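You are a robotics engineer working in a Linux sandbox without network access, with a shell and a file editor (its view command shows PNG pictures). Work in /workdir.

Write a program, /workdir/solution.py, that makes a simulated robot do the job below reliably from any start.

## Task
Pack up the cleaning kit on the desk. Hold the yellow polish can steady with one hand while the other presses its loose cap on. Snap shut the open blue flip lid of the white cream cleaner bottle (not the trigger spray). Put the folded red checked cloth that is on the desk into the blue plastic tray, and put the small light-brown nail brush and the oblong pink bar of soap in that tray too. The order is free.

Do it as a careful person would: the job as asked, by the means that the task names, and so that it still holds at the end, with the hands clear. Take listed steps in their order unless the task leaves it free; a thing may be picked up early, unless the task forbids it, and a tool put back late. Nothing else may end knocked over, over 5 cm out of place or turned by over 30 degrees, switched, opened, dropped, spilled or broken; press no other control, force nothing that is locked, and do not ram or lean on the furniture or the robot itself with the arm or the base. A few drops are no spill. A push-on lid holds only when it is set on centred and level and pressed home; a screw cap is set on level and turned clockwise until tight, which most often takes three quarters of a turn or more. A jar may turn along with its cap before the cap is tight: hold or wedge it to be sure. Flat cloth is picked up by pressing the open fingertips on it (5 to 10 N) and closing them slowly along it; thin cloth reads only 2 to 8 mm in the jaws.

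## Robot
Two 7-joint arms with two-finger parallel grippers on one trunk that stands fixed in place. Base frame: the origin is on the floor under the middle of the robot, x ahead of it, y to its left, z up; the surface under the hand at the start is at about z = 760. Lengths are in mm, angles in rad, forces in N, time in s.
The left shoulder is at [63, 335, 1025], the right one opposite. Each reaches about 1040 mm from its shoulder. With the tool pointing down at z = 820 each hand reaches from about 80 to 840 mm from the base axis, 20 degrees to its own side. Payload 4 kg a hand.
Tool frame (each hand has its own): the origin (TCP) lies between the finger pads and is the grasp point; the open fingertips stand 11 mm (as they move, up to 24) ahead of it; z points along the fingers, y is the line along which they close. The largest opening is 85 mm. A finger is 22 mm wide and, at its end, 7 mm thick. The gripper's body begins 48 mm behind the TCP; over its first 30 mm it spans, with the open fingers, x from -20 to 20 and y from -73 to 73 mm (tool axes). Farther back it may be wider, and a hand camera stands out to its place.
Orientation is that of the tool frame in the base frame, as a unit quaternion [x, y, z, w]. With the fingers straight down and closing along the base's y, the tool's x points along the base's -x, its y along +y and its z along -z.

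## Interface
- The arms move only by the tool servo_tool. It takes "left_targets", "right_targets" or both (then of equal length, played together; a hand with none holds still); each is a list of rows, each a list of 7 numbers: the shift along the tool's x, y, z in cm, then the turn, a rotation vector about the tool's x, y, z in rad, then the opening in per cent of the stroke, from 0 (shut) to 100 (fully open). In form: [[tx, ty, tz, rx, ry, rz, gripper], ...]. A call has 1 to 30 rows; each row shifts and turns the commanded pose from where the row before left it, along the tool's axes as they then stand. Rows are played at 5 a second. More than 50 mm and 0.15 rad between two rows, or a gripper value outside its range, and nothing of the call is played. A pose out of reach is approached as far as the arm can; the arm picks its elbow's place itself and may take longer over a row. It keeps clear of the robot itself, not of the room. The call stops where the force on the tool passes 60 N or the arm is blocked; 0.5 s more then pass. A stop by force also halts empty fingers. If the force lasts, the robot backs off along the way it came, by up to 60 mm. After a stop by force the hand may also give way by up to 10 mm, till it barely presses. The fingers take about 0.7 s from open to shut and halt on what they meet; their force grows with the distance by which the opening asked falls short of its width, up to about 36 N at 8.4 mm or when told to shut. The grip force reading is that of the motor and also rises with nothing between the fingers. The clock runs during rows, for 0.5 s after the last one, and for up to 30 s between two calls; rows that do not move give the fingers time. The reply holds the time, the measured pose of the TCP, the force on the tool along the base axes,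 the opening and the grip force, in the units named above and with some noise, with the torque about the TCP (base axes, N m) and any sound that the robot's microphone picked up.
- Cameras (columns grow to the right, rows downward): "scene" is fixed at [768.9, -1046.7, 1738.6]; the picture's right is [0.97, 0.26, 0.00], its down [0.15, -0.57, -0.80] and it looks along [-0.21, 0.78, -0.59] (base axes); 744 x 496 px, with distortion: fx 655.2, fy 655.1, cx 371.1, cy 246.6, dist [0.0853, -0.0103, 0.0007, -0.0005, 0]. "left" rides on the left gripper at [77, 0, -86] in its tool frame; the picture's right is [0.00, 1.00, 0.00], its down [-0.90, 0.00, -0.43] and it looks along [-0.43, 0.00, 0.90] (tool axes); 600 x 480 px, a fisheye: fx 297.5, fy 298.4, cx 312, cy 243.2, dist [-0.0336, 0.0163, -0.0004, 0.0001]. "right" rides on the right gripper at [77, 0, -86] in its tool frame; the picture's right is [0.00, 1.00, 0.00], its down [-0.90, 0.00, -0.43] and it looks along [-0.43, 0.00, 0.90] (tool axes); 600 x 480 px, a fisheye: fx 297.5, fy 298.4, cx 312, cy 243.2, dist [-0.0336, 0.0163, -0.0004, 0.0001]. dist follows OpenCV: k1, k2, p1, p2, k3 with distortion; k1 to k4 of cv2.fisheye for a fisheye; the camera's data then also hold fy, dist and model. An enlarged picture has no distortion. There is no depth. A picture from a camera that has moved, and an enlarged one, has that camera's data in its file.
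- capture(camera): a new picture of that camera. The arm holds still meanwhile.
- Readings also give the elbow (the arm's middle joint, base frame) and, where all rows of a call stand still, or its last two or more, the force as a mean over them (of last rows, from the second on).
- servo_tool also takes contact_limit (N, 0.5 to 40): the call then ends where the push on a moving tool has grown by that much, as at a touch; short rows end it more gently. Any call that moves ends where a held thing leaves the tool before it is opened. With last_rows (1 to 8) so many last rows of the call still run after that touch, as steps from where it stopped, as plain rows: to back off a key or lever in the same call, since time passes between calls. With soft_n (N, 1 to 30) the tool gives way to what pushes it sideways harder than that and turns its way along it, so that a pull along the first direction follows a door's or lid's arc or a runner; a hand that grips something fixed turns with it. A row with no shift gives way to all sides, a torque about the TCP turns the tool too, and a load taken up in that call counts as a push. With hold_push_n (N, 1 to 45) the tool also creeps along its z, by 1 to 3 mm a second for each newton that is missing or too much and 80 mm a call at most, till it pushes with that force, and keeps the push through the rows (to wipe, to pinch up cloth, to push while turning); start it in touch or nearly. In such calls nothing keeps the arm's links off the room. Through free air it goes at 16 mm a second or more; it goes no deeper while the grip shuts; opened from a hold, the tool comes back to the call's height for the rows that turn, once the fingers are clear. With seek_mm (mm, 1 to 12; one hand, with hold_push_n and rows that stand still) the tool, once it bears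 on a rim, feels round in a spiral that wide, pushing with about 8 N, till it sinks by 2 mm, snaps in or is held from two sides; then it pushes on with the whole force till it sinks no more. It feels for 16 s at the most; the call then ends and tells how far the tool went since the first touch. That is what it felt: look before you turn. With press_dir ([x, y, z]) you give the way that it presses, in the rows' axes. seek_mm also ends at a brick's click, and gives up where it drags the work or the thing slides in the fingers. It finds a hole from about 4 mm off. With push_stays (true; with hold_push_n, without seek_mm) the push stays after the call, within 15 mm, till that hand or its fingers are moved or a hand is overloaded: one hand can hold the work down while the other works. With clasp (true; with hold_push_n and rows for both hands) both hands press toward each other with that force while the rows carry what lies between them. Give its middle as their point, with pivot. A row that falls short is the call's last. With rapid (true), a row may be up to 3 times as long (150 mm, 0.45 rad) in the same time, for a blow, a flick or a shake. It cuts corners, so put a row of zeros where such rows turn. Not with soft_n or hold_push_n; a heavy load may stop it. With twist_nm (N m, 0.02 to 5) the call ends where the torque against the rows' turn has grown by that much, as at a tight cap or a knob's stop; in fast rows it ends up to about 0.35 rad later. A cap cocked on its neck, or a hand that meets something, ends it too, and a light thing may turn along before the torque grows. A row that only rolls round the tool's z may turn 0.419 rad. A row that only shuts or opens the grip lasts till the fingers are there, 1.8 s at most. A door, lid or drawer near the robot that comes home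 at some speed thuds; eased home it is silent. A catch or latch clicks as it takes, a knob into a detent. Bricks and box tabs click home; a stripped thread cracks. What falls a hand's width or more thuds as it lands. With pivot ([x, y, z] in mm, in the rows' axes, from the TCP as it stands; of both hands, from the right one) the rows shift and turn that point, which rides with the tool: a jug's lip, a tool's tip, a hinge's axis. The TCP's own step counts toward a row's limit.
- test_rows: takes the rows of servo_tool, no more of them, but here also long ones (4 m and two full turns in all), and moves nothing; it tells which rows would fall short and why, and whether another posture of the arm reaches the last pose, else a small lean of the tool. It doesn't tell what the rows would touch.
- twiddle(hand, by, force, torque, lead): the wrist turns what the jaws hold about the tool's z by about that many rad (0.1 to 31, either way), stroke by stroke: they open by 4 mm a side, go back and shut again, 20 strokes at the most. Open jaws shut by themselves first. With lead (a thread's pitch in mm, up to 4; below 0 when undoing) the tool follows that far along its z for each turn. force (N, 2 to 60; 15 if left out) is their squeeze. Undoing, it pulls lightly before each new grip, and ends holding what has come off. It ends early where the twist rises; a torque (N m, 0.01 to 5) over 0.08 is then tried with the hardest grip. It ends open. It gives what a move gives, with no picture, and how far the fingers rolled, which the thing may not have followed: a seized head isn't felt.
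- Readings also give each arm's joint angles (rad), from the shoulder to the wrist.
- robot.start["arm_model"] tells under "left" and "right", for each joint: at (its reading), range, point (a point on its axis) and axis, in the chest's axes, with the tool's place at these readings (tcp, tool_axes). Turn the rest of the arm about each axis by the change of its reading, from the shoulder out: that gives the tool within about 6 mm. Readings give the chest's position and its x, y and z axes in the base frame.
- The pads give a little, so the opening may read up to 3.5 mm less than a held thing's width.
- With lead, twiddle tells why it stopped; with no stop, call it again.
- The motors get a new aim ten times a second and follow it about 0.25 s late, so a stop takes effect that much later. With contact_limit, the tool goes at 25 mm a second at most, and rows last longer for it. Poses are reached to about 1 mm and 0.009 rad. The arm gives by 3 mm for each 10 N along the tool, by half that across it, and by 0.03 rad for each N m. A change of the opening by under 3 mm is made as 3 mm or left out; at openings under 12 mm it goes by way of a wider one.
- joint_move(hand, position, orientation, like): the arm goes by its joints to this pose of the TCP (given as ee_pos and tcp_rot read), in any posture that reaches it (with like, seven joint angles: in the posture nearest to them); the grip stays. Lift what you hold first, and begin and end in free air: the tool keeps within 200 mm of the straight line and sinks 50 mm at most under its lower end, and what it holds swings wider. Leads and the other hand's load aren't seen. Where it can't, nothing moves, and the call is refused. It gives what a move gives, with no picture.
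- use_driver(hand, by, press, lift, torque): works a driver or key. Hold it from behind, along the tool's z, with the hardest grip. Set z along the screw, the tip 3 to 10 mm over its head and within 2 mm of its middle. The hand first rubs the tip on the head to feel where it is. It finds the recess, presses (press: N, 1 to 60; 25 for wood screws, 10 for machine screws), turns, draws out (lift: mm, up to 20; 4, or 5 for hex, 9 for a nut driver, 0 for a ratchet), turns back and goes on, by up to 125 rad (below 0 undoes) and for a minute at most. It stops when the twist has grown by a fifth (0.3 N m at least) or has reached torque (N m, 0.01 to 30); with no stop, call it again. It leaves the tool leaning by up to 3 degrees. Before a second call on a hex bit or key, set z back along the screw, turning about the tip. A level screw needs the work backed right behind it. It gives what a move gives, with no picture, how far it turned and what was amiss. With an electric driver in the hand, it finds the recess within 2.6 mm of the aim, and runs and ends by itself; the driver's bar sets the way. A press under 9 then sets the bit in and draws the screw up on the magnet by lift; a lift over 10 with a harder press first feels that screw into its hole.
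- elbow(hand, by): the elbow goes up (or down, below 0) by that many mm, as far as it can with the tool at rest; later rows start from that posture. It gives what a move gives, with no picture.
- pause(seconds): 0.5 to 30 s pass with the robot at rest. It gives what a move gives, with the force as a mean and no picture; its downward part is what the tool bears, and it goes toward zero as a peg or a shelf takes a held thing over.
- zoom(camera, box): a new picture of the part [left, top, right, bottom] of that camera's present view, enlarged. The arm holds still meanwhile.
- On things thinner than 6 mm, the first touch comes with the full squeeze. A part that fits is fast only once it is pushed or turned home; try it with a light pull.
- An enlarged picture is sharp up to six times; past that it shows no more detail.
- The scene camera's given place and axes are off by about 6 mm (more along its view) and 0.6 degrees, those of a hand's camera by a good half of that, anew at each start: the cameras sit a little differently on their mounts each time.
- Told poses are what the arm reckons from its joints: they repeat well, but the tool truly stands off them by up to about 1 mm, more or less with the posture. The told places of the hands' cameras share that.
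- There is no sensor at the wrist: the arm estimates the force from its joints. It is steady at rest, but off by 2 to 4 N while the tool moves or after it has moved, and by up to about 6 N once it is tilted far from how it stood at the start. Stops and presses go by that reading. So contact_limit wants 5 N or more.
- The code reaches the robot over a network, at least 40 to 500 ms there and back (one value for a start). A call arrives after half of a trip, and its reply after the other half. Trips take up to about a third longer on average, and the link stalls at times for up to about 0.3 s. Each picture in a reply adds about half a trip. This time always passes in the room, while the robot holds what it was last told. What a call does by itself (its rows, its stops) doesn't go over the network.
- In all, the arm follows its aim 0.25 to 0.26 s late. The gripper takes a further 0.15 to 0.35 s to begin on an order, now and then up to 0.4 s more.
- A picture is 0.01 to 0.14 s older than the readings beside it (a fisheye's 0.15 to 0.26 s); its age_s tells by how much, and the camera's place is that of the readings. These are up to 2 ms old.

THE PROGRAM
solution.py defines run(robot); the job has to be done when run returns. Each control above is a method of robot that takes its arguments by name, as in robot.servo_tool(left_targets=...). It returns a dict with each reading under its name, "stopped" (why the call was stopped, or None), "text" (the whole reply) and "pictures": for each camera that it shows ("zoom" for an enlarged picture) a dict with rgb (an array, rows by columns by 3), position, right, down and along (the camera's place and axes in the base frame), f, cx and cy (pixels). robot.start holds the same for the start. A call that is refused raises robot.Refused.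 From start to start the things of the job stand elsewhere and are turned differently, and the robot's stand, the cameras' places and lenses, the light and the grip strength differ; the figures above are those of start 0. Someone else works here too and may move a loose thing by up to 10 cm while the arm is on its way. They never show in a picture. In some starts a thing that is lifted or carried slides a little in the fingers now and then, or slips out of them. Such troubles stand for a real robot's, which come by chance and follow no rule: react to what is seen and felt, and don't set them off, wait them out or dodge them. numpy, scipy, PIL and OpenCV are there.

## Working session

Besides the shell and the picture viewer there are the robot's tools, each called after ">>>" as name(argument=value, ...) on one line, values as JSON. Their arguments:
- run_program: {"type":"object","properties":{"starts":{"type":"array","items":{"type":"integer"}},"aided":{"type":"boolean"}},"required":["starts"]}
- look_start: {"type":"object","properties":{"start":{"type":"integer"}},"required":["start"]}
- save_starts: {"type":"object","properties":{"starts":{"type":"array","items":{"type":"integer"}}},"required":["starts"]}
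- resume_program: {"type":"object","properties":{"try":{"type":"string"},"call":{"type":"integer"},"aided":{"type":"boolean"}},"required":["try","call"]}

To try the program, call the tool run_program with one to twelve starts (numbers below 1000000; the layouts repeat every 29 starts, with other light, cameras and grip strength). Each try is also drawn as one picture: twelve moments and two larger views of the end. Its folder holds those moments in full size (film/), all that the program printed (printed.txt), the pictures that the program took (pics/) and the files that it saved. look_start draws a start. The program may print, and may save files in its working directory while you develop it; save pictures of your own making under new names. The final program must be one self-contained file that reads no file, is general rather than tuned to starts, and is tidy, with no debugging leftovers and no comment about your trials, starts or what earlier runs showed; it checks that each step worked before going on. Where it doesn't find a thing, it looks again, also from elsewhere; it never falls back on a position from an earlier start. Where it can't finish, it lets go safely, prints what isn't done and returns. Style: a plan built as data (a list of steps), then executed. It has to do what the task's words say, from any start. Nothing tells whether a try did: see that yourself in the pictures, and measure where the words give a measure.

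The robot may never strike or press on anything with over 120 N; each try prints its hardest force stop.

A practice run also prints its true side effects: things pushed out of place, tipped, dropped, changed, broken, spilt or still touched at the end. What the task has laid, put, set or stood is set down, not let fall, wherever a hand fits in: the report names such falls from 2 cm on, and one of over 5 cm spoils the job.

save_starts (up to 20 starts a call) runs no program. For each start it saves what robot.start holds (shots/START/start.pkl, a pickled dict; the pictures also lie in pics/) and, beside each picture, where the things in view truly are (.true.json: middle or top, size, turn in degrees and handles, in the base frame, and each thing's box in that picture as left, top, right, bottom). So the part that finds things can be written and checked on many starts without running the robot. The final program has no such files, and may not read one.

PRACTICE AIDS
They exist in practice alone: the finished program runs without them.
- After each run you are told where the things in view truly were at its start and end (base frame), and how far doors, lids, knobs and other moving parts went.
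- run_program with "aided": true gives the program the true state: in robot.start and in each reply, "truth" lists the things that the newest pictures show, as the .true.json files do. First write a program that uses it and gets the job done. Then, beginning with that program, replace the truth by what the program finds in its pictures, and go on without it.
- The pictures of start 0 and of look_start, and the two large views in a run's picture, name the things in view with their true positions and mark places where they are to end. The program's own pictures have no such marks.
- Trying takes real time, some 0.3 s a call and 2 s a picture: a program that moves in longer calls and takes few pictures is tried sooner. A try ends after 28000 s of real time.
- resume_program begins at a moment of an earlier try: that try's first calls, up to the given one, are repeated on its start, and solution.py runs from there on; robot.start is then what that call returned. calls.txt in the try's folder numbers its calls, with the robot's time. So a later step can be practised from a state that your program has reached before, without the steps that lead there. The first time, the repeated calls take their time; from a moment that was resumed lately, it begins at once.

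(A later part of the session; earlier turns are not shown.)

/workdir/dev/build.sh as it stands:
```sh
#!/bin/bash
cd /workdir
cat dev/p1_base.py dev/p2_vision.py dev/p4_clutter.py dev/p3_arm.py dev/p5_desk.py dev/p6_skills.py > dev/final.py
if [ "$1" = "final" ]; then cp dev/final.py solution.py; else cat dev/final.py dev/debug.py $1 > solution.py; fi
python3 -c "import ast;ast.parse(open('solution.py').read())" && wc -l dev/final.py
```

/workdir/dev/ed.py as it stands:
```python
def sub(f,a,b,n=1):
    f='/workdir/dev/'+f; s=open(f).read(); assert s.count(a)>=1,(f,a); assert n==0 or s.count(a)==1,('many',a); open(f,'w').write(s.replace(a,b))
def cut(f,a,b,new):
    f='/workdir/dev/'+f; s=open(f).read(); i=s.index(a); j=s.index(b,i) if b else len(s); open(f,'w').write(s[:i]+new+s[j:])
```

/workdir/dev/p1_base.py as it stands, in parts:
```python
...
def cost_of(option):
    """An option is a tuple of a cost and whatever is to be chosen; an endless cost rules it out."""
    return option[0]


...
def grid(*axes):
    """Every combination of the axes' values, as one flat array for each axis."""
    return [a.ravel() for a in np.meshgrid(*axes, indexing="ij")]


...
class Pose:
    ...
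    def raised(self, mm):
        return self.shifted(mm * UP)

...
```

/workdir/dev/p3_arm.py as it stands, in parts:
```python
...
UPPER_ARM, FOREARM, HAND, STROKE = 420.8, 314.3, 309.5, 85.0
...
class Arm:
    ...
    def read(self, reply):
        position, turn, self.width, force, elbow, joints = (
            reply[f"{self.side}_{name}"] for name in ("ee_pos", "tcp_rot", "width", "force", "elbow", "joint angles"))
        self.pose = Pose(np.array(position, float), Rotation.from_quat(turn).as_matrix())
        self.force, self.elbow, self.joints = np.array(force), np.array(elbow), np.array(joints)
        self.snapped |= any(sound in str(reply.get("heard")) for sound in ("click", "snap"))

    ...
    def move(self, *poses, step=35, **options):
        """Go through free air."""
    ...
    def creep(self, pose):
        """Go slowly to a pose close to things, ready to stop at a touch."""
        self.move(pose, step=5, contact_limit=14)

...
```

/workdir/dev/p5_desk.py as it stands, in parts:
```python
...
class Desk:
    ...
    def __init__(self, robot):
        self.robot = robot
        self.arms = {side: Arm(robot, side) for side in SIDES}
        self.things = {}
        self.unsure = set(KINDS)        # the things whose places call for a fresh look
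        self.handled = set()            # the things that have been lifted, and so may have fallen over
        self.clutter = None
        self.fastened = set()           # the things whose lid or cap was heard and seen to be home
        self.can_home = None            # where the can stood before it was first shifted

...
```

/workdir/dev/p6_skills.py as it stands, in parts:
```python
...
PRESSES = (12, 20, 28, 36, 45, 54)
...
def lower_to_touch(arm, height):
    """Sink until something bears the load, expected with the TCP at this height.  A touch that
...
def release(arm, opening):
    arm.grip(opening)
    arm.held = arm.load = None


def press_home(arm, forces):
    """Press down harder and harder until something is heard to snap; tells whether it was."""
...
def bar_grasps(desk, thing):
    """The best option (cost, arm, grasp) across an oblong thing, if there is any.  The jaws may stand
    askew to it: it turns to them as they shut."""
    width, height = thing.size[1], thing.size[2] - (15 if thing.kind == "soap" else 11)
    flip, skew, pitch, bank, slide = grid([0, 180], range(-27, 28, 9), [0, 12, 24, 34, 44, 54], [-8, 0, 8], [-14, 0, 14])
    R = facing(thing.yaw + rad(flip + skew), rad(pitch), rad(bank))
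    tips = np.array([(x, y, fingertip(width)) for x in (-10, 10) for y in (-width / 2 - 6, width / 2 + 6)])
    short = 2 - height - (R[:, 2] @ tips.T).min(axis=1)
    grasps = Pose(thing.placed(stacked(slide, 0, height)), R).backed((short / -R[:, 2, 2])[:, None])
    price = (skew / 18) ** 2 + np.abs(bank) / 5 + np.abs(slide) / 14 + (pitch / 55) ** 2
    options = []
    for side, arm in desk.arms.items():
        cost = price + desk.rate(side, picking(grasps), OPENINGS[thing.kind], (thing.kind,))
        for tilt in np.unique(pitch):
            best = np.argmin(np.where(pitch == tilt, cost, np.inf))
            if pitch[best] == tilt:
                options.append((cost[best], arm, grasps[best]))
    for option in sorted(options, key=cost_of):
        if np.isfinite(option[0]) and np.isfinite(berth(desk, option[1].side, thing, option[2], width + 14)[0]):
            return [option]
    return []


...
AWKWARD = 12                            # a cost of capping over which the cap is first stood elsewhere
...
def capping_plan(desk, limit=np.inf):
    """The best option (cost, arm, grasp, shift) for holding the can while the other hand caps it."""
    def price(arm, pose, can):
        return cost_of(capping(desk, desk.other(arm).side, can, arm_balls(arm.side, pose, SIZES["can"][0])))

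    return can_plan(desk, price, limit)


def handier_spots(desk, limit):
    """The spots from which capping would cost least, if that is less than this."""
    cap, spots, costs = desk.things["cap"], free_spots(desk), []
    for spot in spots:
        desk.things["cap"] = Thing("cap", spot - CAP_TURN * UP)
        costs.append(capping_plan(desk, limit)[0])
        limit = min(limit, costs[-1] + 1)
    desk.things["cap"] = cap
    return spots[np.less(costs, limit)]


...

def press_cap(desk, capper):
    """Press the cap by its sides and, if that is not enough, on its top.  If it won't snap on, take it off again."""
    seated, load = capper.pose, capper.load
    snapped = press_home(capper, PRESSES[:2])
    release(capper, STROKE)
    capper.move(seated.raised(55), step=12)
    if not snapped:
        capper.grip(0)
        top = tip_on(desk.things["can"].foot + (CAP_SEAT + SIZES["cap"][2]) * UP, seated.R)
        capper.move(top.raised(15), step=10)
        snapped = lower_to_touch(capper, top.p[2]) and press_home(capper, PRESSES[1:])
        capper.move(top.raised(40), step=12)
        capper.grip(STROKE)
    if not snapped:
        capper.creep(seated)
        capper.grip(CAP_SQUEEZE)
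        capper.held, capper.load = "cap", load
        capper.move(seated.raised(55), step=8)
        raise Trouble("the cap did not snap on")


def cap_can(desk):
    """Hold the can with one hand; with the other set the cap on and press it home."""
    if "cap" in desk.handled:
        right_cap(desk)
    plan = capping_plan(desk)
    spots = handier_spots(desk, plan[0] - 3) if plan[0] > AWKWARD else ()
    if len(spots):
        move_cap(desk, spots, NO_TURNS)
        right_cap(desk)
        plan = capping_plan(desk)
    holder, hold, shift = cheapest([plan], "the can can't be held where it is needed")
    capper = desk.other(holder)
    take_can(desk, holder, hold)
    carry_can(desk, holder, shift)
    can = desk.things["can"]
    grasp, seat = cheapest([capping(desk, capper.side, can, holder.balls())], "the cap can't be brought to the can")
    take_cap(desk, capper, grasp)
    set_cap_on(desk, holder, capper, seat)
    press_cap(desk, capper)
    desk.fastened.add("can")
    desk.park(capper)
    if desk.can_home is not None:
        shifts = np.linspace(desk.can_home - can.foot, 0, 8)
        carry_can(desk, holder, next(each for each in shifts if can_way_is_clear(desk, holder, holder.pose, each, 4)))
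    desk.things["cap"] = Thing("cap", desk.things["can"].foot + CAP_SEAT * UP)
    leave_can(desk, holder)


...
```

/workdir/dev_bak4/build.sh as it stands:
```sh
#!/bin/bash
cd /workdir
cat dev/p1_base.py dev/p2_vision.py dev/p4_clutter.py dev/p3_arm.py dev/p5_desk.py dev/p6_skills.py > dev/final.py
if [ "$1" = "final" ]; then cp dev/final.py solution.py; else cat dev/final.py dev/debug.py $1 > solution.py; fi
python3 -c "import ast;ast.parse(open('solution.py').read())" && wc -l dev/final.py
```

```bash
cd /workdir && cat > /tmp/e.py <<'EOF'
exec(open('/workdir/dev/ed.py').read())
f='p6_skills.py'
sub(f,'''    flip, skew, pitch, bank, slide = grid([0, 180], range(-27, 28, 9), [0, 12, 24, 34, 44, 54], [-8, 0, 8], [-14, 0, 14])
''','''    flip, skew, pitch, bank, slide = grid([0, 180], range(-27, 28, 9), [0, 12, 24, 34, 44, 54],
                                          [-8, 0, 8], [-14, 0, 14])
''')
sub(f,'''    snapped = press_home(capper, PRESSES[:2])
    release(capper, STROKE)
    capper.move(seated.raised(55), step=12)
    if not snapped:
''','''    if press_home(capper, PRESSES[:2]):
        desk.fastened.add("can")
    release(capper, STROKE)
    capper.move(seated.raised(55), step=12)
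    if "can" not in desk.fastened:
''')
sub(f,'''        snapped = lower_to_touch(capper, top.p[2]) and press_home(capper, PRESSES[1:])
''','''        if lower_to_touch(capper, top.p[2]) and press_home(capper, PRESSES[1:]):
            desk.fastened.add("can")
''')
sub(f,'''    if not snapped:
        capper.creep(seated)''','''    if "can" not in desk.fastened:
        capper.creep(seated)''')
sub(f,'''    press_cap(desk, capper)
    desk.fastened.add("can")
''','''    press_cap(desk, capper)
''')
sub(f,'''    spots = handier_spots(desk, plan[0] - 3) if plan[0] > AWKWARD else ()''','''    spots = handier_spots(desk, cost_of(plan) - 3) if cost_of(plan) > AWKWARD else ()''')
sub(f,'costs.append(capping_plan(desk, limit)[0])','costs.append(cost_of(capping_plan(desk, limit)))')
sub('p5_desk.py','was heard and seen to be home','has snapped home')
EOF
python3 /tmp/e.py && dev/build.sh; timeout 300 python3 dev/pt5.py 2 20 0 | grep "MOVE\|FAIL\|NOROUTE\|bad\|left[1-9]"
```

```text
1751 dev/final.py
8: can[ 731. -231.] cap[19. 91.] c15 MOVE1.0 l h-54 p30>[740. -40.] c2 | l h-28 p85 [0. 0.] far589 cap 0.1 r h30 p12 t9
bad 0
```

>>> run_program(starts=[87,89,91,69,70,71,74,75,76], aided=true)

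```text
start 87: the program ran to its end; ended at 322 s after 137 calls; force stops 0; side effects: none; picture: runs/024_start87/film.png
truly, at the start (base frame, mm): furniture polish can middle [682.0, -107.0, 857.0], turned 76.0 degrees; cream cleaner flip lid middle [570.0, -330.0, 987.0], turned to 80.0 degrees (shut 0.0, open 150.0); checked cloth middle [468.0, 177.0, 765.0], its own corners [[565.0, 81.0, 761.0], [553.0, 81.0, 768.0], [568.0, 123.0, 766.0], [564.0, 98.0, 764.0]], 25% lying open; blue plastic tray middle [443.0, -113.0, 790.0], turned -68.0 degrees; nail brush middle [795.0, 96.0, 777.0], turned 132.0 degrees; bar of soap middle [743.0, 220.0, 775.0], turned -20.0 degrees
truly, at the end (base frame, mm): furniture polish can middle [682.0, -107.0, 857.0], turned 76.0 degrees; cream cleaner flip lid middle [570.0, -350.0, 970.0], turned to -0.0 degrees (shut 0.0, open 150.0); checked cloth middle [493.0, -88.0, 782.0], its own corners [[495.0, -153.0, 765.0], [495.0, -150.0, 767.0], [461.0, -176.0, 773.0], [450.0, -168.0, 768.0]], 16% lying open; blue plastic tray middle [443.0, -113.0, 790.0], turned -68.0 degrees; nail brush middle [350.0, -95.0, 781.0], turned 82.0 degrees; bar of soap middle [393.0, -174.0, 779.0], turned -113.0 degrees; cream cleaner middle [570.0, -350.0, 863.0], turned 0.0 degrees; lid middle [682.0, -107.0, 950.0], turned -2.0 degrees; spray bottle trigger middle [894.0, 244.0, 985.0], turned to -0.0 degrees (shut 0.0, open 20.0)
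truly, parts that move: cream cleaner flip lid turns from 0 (shut) to 150 (open) degrees: 80 at the start, -0 to 80 on the way, -0 at the end; spray bottle trigger turns from 0 (shut) to 20 (open) degrees: -0 at the start, -0 to -0 on the way, -0 at the end; left desk drawer slides from 0 (shut) to 380 (open) mm: 0 at the start, 0 to 0 on the way, 0 at the end
All done.

start 89: the program ran to its end; ended at 373 s after 134 calls; force stops 0; side effects: none; picture: runs/024_start89/film.png
truly, at the start (base frame, mm): furniture polish can middle [770.0, 24.0, 857.0], turned -85.0 degrees; cream cleaner flip lid middle [570.0, -230.0, 987.0], turned to 80.0 degrees (shut 0.0, open 150.0); checked cloth middle [468.0, 277.0, 765.0], its own corners [[565.0, 181.0, 761.0], [553.0, 181.0, 768.0], [568.0, 223.0, 766.0], [564.0, 198.0, 764.0]], 25% lying open; blue plastic tray middle [529.0, -35.0, 790.0], turned 94.0 degrees; nail brush middle [691.0, 395.0, 777.0], turned 72.0 degrees; bar of soap middle [812.0, 153.0, 775.0], turned -38.0 degrees; cream cleaner middle [570.0, -250.0, 863.0], turned 0.0 degrees
truly, at the end (base frame, mm): furniture polish can middle [770.0, 24.0, 857.0], turned -85.0 degrees; cream cleaner flip lid middle [570.0, -250.0, 970.0], turned to -0.0 degrees (shut 0.0, open 150.0); checked cloth middle [475.0, -32.0, 781.0], its own corners [[495.0, -131.0, 770.0], [451.0, -88.0, 766.0], [431.0, -121.0, 780.0], [411.0, -115.0, 768.0]], 17% lying open; blue plastic tray middle [529.0, -35.0, 790.0], turned 94.0 degrees; nail brush middle [602.0, 23.0, 781.0], turned 49.0 degrees; bar of soap middle [611.0, -67.0, 779.0], turned -26.0 degrees; cream cleaner middle [570.0, -250.0, 863.0], turned 0.0 degrees; spray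 bottle trigger middle [894.0, 344.0, 985.0], turned to -0.0 degrees (shut 0.0, open 20.0); tumbler middle [770.0, -580.0, 806.0], turned 0.0 degrees; coaster middle [610.0, -690.0, 763.0], turned 0.0 degrees
truly, parts that move: cream cleaner flip lid turns from 0 (shut) to 150 (open) degrees: 80 at the start, -0 to 80 on the way, -0 at the end; spray bottle trigger turns from 0 (shut) to 20 (open) degrees: -0 at the start, -0 to -0 on the way, -0 at the end
#81 the brush is not quite where it was
All done.

start 91: the program ran to its end; ended at 291 s after 134 calls; force stops 0; side effects: none; picture: runs/024_start91/film.png
truly, at the start (base frame, mm): furniture polish can middle [798.0, 111.0, 857.0], turned -116.0 degrees; cream cleaner flip lid middle [570.0, -280.0, 987.0], turned to 80.0 degrees (shut 0.0, open 150.0); checked cloth middle [468.0, 227.0, 765.0], its own corners [[565.0, 131.0, 761.0], [553.0, 131.0, 768.0], [568.0, 173.0, 766.0], [564.0, 148.0, 764.0]], 25% lying open; blue plastic tray middle [483.0, -66.0, 790.0], turned 168.0 degrees; nail brush middle [722.0, 5.0, 777.0], turned -56.0 degrees; bar of soap middle [769.0, 200.0, 775.0], turned -178.0 degrees; cream cleaner middle [570.0, -300.0, 863.0], turned 0.0 degrees
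truly, at the end (base frame, mm): furniture polish can middle [798.0, 110.0, 857.0], turned -116.0 degrees; cream cleaner flip lid middle [570.0, -300.0, 970.0], turned to -0.0 degrees (shut 0.0, open 150.0); checked cloth middle [489.0, -16.0, 783.0], its own corners [[588.0, 2.0, 767.0], [522.0, -61.0, 765.0], [563.0, -67.0, 769.0], [537.0, -76.0, 765.0]], 16% lying open; blue plastic tray middle [483.0, -66.0, 790.0], turned 169.0 degrees; nail brush middle [416.0, -130.0, 781.0], turned -42.0 degrees; bar of soap middle [516.0, -140.0, 779.0], turned 139.0 degrees; cream cleaner middle [570.0, -300.0, 863.0], turned 0.0 degrees; spray bottle trigger middle [894.0, 294.0, 985.0], turned to -0.0 degrees (shut 0.0, open 20.0); tumbler middle [770.0, -630.0, 806.0], turned 0.0 degrees
truly, parts that move: cream cleaner flip lid turns from 0 (shut) to 150 (open) degrees: 80 at the start, -0 to 80 on the way, -0 at the end; spray bottle trigger turns from 0 (shut) to 20 (open) degrees: -0 at the start, -0 to -0 on the way, -0 at the end
All done.

start 69: the program ran to its end; ended at 303 s after 132 calls; force stops 0; side effects: none; picture: runs/024_start69/film.png
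truly, at the start (base frame, mm): furniture polish can middle [748.0, 25.0, 857.0], turned -160.0 degrees; cream cleaner flip lid middle [570.0, -280.0, 987.0], turned to 80.0 degrees (shut 0.0, open 150.0); checked cloth middle [468.0, 227.0, 765.0], its own corners [[565.0, 131.0, 761.0], [553.0, 131.0, 768.0], [568.0, 173.0, 766.0], [564.0, 148.0, 764.0]], 25% lying open; blue plastic tray middle [480.0, -96.0, 790.0], turned 72.0 degrees; nail brush middle [640.0, 302.0, 777.0], turned -178.0 degrees; bar of soap middle [825.0, 146.0, 775.0], turned 98.0 degrees; cream cleaner middle [570.0, -300.0, 863.0], turned 0.0 degrees
truly, at the end (base frame, mm): furniture polish can middle [748.0, 24.0, 857.0], turned -160.0 degrees; cream cleaner flip lid middle [570.0, -300.0, 970.0], turned to -0.0 degrees (shut 0.0, open 150.0); checked cloth middle [433.0, -76.0, 781.0], its own corners [[406.0, -179.0, 771.0], [390.0, -109.0, 766.0], [342.0, -101.0, 780.0], [347.0, -93.0, 767.0]], 16% lying open; blue plastic tray middle [480.0, -96.0, 790.0], turned 72.0 degrees; nail brush middle [545.0, -60.0, 781.0], turned 72.0 degrees; bar of soap middle [527.0, -165.0, 779.0], turned 101.0 degrees; cream cleaner middle [570.0, -300.0, 863.0], turned 0.0 degrees; spray bottle trigger middle [894.0, 294.0, 985.0], turned to -0.0 degrees (shut 0.0, open 20.0); tumbler middle [770.0, -630.0, 806.0], turned 0.0 degrees
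truly, parts that move: cream cleaner flip lid turns from 0 (shut) to 150 (open) degrees: 80 at the start, -0 to 80 on the way, -0 at the end; spray bottle trigger turns from 0 (shut) to 20 (open) degrees: -0 at the start, -0 to -0 on the way, -0 at the end
All done.

start 70: the program ran to its end; ended at 315 s after 146 calls; force stops 0; side effects: none; picture: runs/024_start70/film.png
truly, at the start (base frame, mm): furniture polish can middle [710.0, 241.0, 857.0], turned 176.0 degrees; cream cleaner flip lid middle [570.0, -230.0, 987.0], turned to 80.0 degrees (shut 0.0, open 150.0); checked cloth middle [468.0, 277.0, 765.0], its own corners [[565.0, 181.0, 761.0], [553.0, 181.0, 768.0], [568.0, 223.0, 766.0], [564.0, 198.0, 764.0]], 25% lying open; blue plastic tray middle [431.0, -13.0, 790.0], turned -63.0 degrees; nail brush middle [804.0, 339.0, 777.0], turned -65.0 degrees; bar of soap middle [736.0, 140.0, 775.0], turned -6.0 degrees; cream cleaner middle [570.0, -250.0, 863.0], turned 0.0 degrees
truly, at the end (base frame, mm): furniture polish can middle [710.0, 241.0, 857.0], turned 176.0 degrees; cream cleaner flip lid middle [570.0, -250.0, 970.0], turned to -0.0 degrees (shut 0.0, open 150.0); checked cloth middle [472.0, 10.0, 780.0], its own corners [[548.0, -59.0, 770.0], [479.0, -48.0, 766.0], [474.0, -92.0, 776.0], [460.0, -97.0, 768.0]], 17% lying open; blue plastic tray middle [431.0, -13.0, 790.0], turned -63.0 degrees; nail brush middle [391.0, -101.0, 781.0], turned -109.0 degrees; bar of soap middle [350.0, -29.0, 779.0], turned 27.0 degrees; lid middle [710.0, 241.0, 950.0], turned 60.0 degrees; cream cleaner middle [570.0, -250.0, 863.0], turned 0.0 degrees; spray bottle trigger middle [894.0, 344.0, 985.0], turned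 to -0.0 degrees (shut 0.0, open 20.0); tumbler middle [770.0, -580.0, 806.0], turned 0.0 degrees; coaster middle [610.0, -690.0, 763.0], turned 0.0 degrees
truly, parts that move: cream cleaner flip lid turns from 0 (shut) to 150 (open) degrees: 80 at the start, -0 to 80 on the way, -0 at the end; spray bottle trigger turns from 0 (shut) to 20 (open) degrees: -0 at the start, -0 to -0 on the way, -0 at the end
#82 the brush is not quite where it was
All done.

start 71: the program ran to its end; ended at 788 s after 326 calls; force stops 0; side effects: desk tray was pushed out of place; desk tray is still touched; picture: runs/024_start71/film.png
truly, at the start (base frame, mm): furniture polish can middle [737.0, 276.0, 857.0], turned -100.0 degrees; cream cleaner flip lid middle [620.0, -230.0, 987.0], turned to 80.0 degrees (shut 0.0, open 150.0); checked cloth middle [518.0, 277.0, 765.0], its own corners [[615.0, 181.0, 761.0], [603.0, 181.0, 768.0], [618.0, 223.0, 766.0], [614.0, 198.0, 764.0]], 25% lying open; blue plastic tray middle [417.0, 7.0, 790.0], turned -2.0 degrees; nail brush middle [849.0, -9.0, 777.0], turned -166.0 degrees; bar of soap middle [891.0, 214.0, 775.0], turned 22.0 degrees; cream cleaner middle [620.0, -250.0, 863.0], turned 0.0 degrees
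truly, at the end (base frame, mm): furniture polish can middle [738.0, 275.0, 857.0], turned -99.0 degrees; cream cleaner flip lid middle [620.0, -250.0, 970.0], turned to -0.0 degrees (shut 0.0, open 150.0); checked cloth middle [260.0, 95.0, 775.0], its own corners [[328.0, 31.0, 766.0], [327.0, 20.0, 766.0], [345.0, 59.0, 779.0], [330.0, 22.0, 767.0]], 16% lying open; blue plastic tray middle [243.0, 45.0, 783.0], turned -23.0 degrees; nail brush middle [250.0, -21.0, 775.0], turned 23.0 degrees; bar of soap middle [141.0, -4.0, 763.0], turned -107.0 degrees; lid middle [738.0, 275.0, 950.0], turned -26.0 degrees; cream cleaner middle [620.0, -250.0, 863.0], turned 0.0 degrees; coaster middle [660.0, -690.0, 763.0], turned 0.0 degrees; tumbler middle [820.0, -580.0, 806.0], turned 0.0 degrees
truly, parts that move: cream cleaner flip lid turns from 0 (shut) to 150 (open) degrees: 80 at the start, -0 to 80 on the way, -0 at the end; spray bottle trigger turns from 0 (shut) to 20 (open) degrees: -0 at the start, -0 to -0 on the way, -0 at the end; left desk drawer slides from 0 (shut) to 380 (open) mm: 0 at the start, 0 to 0 on the way, 0 at the end
#57 the soap is not quite where it was
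#74 the soap is not quite where it was
#82 the left hand was stopped: r14 the held thing left the tool
#136 the tray is not where it was
#179 the right hand was stopped: r14 the held thing left the tool
#265 the soap is not where it was
#284 the soap is nowhere to be seen
#304 the soap is nowhere to be seen
#324 the soap is nowhere to be seen
Not done: put the soap in the tray

start 74: the program ran to its end; ended at 314 s after 141 calls; force stops 0; side effects: none; picture: runs/024_start74/film.png
truly, at the start (base frame, mm): furniture polish can middle [847.0, -73.0, 857.0], turned -43.0 degrees; cream cleaner flip lid middle [570.0, -280.0, 987.0], turned to 80.0 degrees (shut 0.0, open 150.0); checked cloth middle [468.0, 227.0, 765.0], its own corners [[565.0, 131.0, 761.0], [553.0, 131.0, 768.0], [568.0, 173.0, 766.0], [564.0, 148.0, 764.0]], 25% lying open; blue plastic tray middle [503.0, -94.0, 790.0], turned -79.0 degrees; nail brush middle [661.0, 162.0, 777.0], turned -171.0 degrees; bar of soap middle [687.0, 292.0, 775.0], turned 58.0 degrees; cream cleaner middle [570.0, -300.0, 863.0], turned 0.0 degrees
truly, at the end (base frame, mm): furniture polish can middle [848.0, -73.0, 857.0], turned -43.0 degrees; cream cleaner flip lid middle [570.0, -300.0, 970.0], turned to -0.0 degrees (shut 0.0, open 150.0); checked cloth middle [449.0, -104.0, 780.0], its own corners [[431.0, -173.0, 765.0], [431.0, -171.0, 767.0], [395.0, -187.0, 777.0], [391.0, -186.0, 768.0]], 17% lying open; blue plastic tray middle [503.0, -94.0, 790.0], turned -79.0 degrees; nail brush middle [589.0, -130.0, 781.0], turned 146.0 degrees; bar of soap middle [575.0, -55.0, 779.0], turned 11.0 degrees; cream cleaner middle [570.0, -300.0, 863.0], turned 0.0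 degrees; spray bottle trigger middle [894.0, 294.0, 985.0], turned to -0.0 degrees (shut 0.0, open 20.0); tumbler middle [770.0, -630.0, 806.0], turned 0.0 degrees
truly, parts that move: cream cleaner flip lid turns from 0 (shut) to 150 (open) degrees: 80 at the start, -0 to 80 on the way, -0 at the end; spray bottle trigger turns from 0 (shut) to 20 (open) degrees: -0 at the start, -0 to -0 on the way, -0 at the end
All done.

start 75: the program ran to its end; ended at 310 s after 128 calls; force stops 0; side effects: none; picture: runs/024_start75/film.png
truly, at the start (base frame, mm): furniture polish can middle [809.0, 121.0, 857.0], turned -70.0 degrees; cream cleaner flip lid middle [570.0, -280.0, 987.0], turned to 80.0 degrees (shut 0.0, open 150.0); checked cloth middle [468.0, 227.0, 765.0], its own corners [[565.0, 131.0, 761.0], [553.0, 131.0, 768.0], [568.0, 173.0, 766.0], [564.0, 148.0, 764.0]], 25% lying open; blue plastic tray middle [444.0, -91.0, 790.0], turned -74.0 degrees; nail brush middle [653.0, 210.0, 777.0], turned -124.0 degrees; bar of soap middle [813.0, 298.0, 775.0], turned 0.0 degrees; cream cleaner middle [570.0, -300.0, 863.0], turned 0.0 degrees
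truly, at the end (base frame, mm): furniture polish can middle [809.0, 121.0, 857.0], turned -70.0 degrees; cream cleaner flip lid middle [570.0, -300.0, 970.0], turned to -0.0 degrees (shut 0.0, open 150.0); checked cloth middle [491.0, -73.0, 780.0], its own corners [[480.0, -145.0, 765.0], [482.0, -139.0, 767.0], [443.0, -143.0, 774.0], [447.0, -153.0, 765.0]], 17% lying open; blue plastic tray middle [444.0, -91.0, 790.0], turned -74.0 degrees; nail brush middle [357.0, -61.0, 781.0], turned -29.0 degrees; bar of soap middle [380.0, -150.0, 779.0], turned -134.0 degrees; cream cleaner middle [570.0, -300.0, 863.0], turned 0.0 degrees; spray bottle trigger middle [894.0, 294.0, 985.0], turned to -0.0 degrees (shut 0.0, open 20.0); tumbler middle [770.0, -630.0, 806.0], turned 0.0 degrees
truly, parts that move: cream cleaner flip lid turns from 0 (shut) to 150 (open) degrees: 80 at the start, -0 to 80 on the way, -0 at the end; spray bottle trigger turns from 0 (shut) to 20 (open) degrees: -0 at the start, -0 to -0 on the way, -0 at the end; left desk drawer slides from 0 (shut) to 380 (open) mm: 0 at the start, 0 to 0 on the way, 0 at the end
All done.

start 76: the program ran to its end; ended at 303 s after 127 calls; force stops 0; side effects: none; picture: runs/024_start76/film.png
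truly, at the start (base frame, mm): furniture polish can middle [770.0, -62.0, 857.0], turned -66.0 degrees; cream cleaner flip lid middle [620.0, -330.0, 987.0], turned to 80.0 degrees (shut 0.0, open 150.0); checked cloth middle [518.0, 177.0, 765.0], its own corners [[615.0, 81.0, 761.0], [603.0, 81.0, 768.0], [618.0, 123.0, 766.0], [614.0, 98.0, 764.0]], 25% lying open; blue plastic tray middle [525.0, -128.0, 790.0], turned 67.0 degrees; nail brush middle [890.0, 84.0, 777.0], turned -7.0 degrees; bar of soap middle [661.0, 151.0, 775.0], turned 101.0 degrees
truly, at the end (base frame, mm): furniture polish can middle [770.0, -62.0, 857.0], turned -66.0 degrees; cream cleaner flip lid middle [620.0, -350.0, 970.0], turned to 0.0 degrees (shut 0.0, open 150.0); checked cloth middle [474.0, -106.0, 780.0], its own corners [[419.0, -154.0, 765.0], [419.0, -152.0, 767.0], [385.0, -142.0, 775.0], [382.0, -137.0, 769.0]], 17% lying open; blue plastic tray middle [525.0, -128.0, 790.0], turned 67.0 degrees; nail brush middle [573.0, -205.0, 781.0], turned -83.0 degrees; bar of soap middle [606.0, -109.0, 779.0], turned 80.0 degrees; cream cleaner middle [620.0, -350.0, 863.0], turned 0.0 degrees
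truly, parts that move: cream cleaner flip lid turns from 0 (shut) to 150 (open) degrees: 80 at the start, 0 to 80 on the way, 0 at the end; spray bottle trigger turns from 0 (shut) to 20 (open) degrees: -0 at the start, -0 to -0 on the way, -0 at the end
All done.
```

View /workdir/runs/024_start71/film.png

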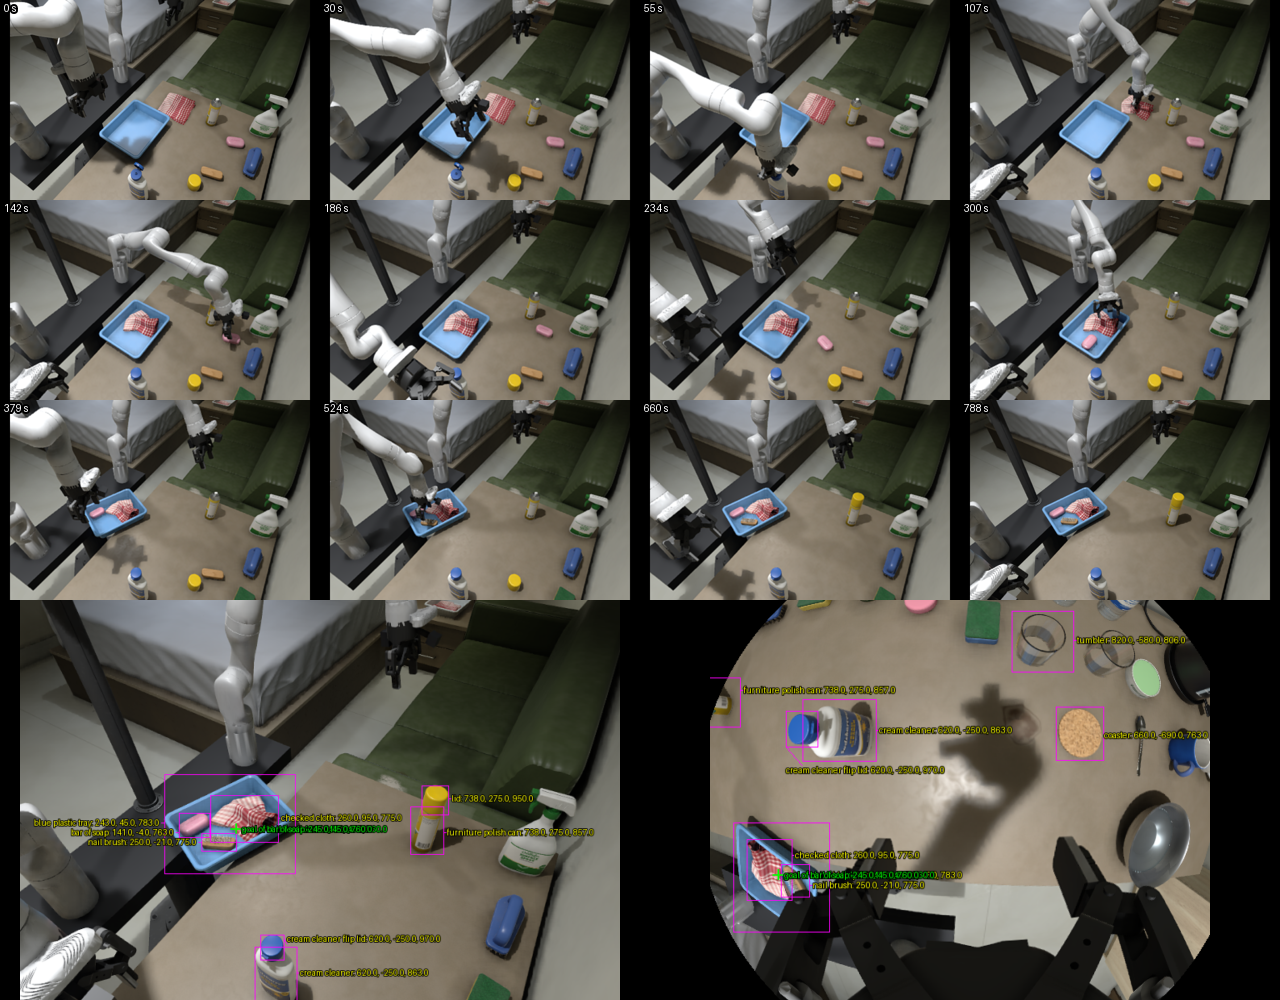

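```bash
cd /workdir && grep -n "TROUBLE\|JUMP\|NEAR" runs/024_start71/log.txt | cut -c1-150 | head -30; echo; awk '/^#11[5-9] /{p=1} p{print} /^#14[0-9] /{exit}' runs/024_start71/log.txt | cut -c1-165
```

```text
44:   JUMP#39-40 checked cloth [518,277,764] [521,273,772] None None None
59:   JUMP#55-56 bar of soap [891,214,775] [867,227,775] 22.0 16.0 7
61:   JUMP#56-57 bar of soap [867,227,775] [840,241,775] 16.0 3.0 0
63:TROUBLE the soap is not quite where it was
67:   JUMP#57-58 bar of soap [840,241,775] [821,252,775] 3.0 1.0 0
79:   NEAR#66 r can -2 ball13
81:   NEAR#67 r can 3 ball9
89:TROUBLE the soap is not quite where it was
101:TROUBLE the left hand was stopped: r14 the held thing left the tool
155:   JUMP#132-133 checked cloth [418,61,781] [271,84,776] None None None
156:   JUMP#132-133 blue plastic tray [417,7,790] [250,35,784] -2.0 -27.0 5
157:   JUMP#132-133 bar of soap [433,-75,779] [146,-7,763] -92.0 -111.0 16
161:TROUBLE the tray is not where it was
207:TROUBLE the right hand was stopped: r14 the held thing left the tool
287:   JUMP#253-254 lid [716,316,950] [737,275,956] -26.0 -26.0 0
289:   JUMP#254-255 lid [737,275,956] [738,275,950] -26.0 -26.0 0
300:TROUBLE the soap is not where it was
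322:TROUBLE the soap is nowhere to be seen
345:TROUBLE the soap is nowhere to be seen
368:TROUBLE the soap is nowhere to be seen

#115 t289 l 2 [430.9,-72.8,784.6] [-92,-0] F[-1,-0,0] w68.0 J[-0.1,1.5,0.1,0.8,0.7]   [soap [2,-2,6] t0]
#116 t291 l 5 [431.1,-72.3,859.6] [-92,-0] F[-1,-2,-1] w68.0 J[-0.2,1.4,0.1,1,0.7]   
#117 t292 l 2 [431.6,-72.1,859.5] [-92,-0] F[-2,-2,0] w85.2 J[-0.2,1.4,0.1,1,0.7]   
#118 t295 l 7 [296.4,-95.2,879.4] [-47,12] F[-1,-0,0] w85.2 J[0.1,1.8,0,0.6,-0.3]   
#120 t297 l 4 [381.4,-17.7,879.6] [-48,12] F[-2,-0,-1] w85.2 J[0,1.9,-0,0.6,0]   
#122 t300 l 4 [464.7,59.2,879.5] [-48,12] F[-0,-1,-1] w85.2 J[-0,1.8,-0.1,0.6,0.3]   
   see#123 soap 3 [432,-77] 86  q0.91 err[-1,-2] -2d z779 tilt0
== carry_out put the nail brush in the tray cpu40
#124 t306 l 15 [539,480.5,1129.8] [-5,14] F[-0,0,1] w85.2 J[0.3,1.3,-0.2,1.4,0.6]   
#125 t308 r 2 [539.7,-480,1130.1] [5,14] F[0,-0,-0] w72.4 J[0.1,1.3,-0.1,1.4,0.5]   
#126 t312 r 19 [812.1,-27.5,861.1] [24,34] F[-0,-2,1] w72.4 J[-0,1,-0,0.5,0.1]   
   see#127 brush 1 [849,-9] 16  q0.84 err[0,-0] 2d z777 tilt0
#128 t316 r 11 14 [840.6,-16.5,819.3] [25,34] F[0,0,1] w72.4 J[-0,0.9,-0,0.6,0.1]   
   see#129 brush 1 [849,-9] 15  q0.83 err[0,0] 1d z777 tilt0
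#130 t319 r 9 14 [860.7,-6.3,786.4] [24,34] F[-0,-0,0] w72.4 J[-0,0.7,-0,0.6,0.1]   
#131 t321 r 2 [860.7,-6.5,786.2] [24,34] F[-0,-1,1] w36.0 J[-0,0.7,-0,0.6,0.1]   
#132 t322 r 3 [860.7,-6.4,831.3] [24,34] F[-1,1,-0] w36.0 J[-0,0.7,-0,0.7,0.1]   [brush [-21,-0,18] t29]
   JUMP#132-133 checked cloth [418,61,781] [271,84,776] None None None
   JUMP#132-133 blue plastic tray [417,7,790] [250,35,784] -2.0 -27.0 5
   JUMP#132-133 bar of soap [433,-75,779] [146,-7,763] -92.0 -111.0 16
#133 t329 r 24 [344.6,-57.1,870.3] [133,34] F[4,1,9] w36.0 J[-1,1.9,0.2,0.8,1.6]   [brush [-21,-1,24] t14]
#134 t330 r 1 [342.6,-56.8,868] [133,35] F[2,3,18] w36.0 J[-1,1.9,0.2,0.8,1.6]   [brush [-21,-1,21] t10]
   see#136 tray 2 NONE {'centre': [250.0, 35.0, 784.0], 'yaw': -27.0, 'tilt': 5, 'foot_top_z': [740.0, 829.0], 'n': 136}    
TROUBLE the tray is not where it was
== let_go left cpu43
== let_go right cpu43
== put_back right cpu43
#137 t338 r 24 [860,-10.4,817.5] [24,33] F[-2,0,-0] w36.0 J[0,0.7,-0,0.7,0.1]   [brush [-21,0,22] t10]
#138 t339 r 2 [860.3,-6.7,830.5] [24,34] F[-1,0,2] w36.0 J[0,0.7,-0,0.7,0.1]   [brush [-22,-0,22] t11]
#139 t342 r 19 6 [861,-6.8,812] [24,34] F[-2,-0,0] w36.0 J[0,0.7,-0,0.7,0.1] STOP r10 touch  [brush [-21,-0,22] t8]
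#140 t344 r 12 6 [861.2,-6.8,808.4] [24,34] F[-1,-0,0] w36.0 J[0,0.7,-0,0.6,0.1] STOP r5 touch  [brush [-22,0,20] t4]
```

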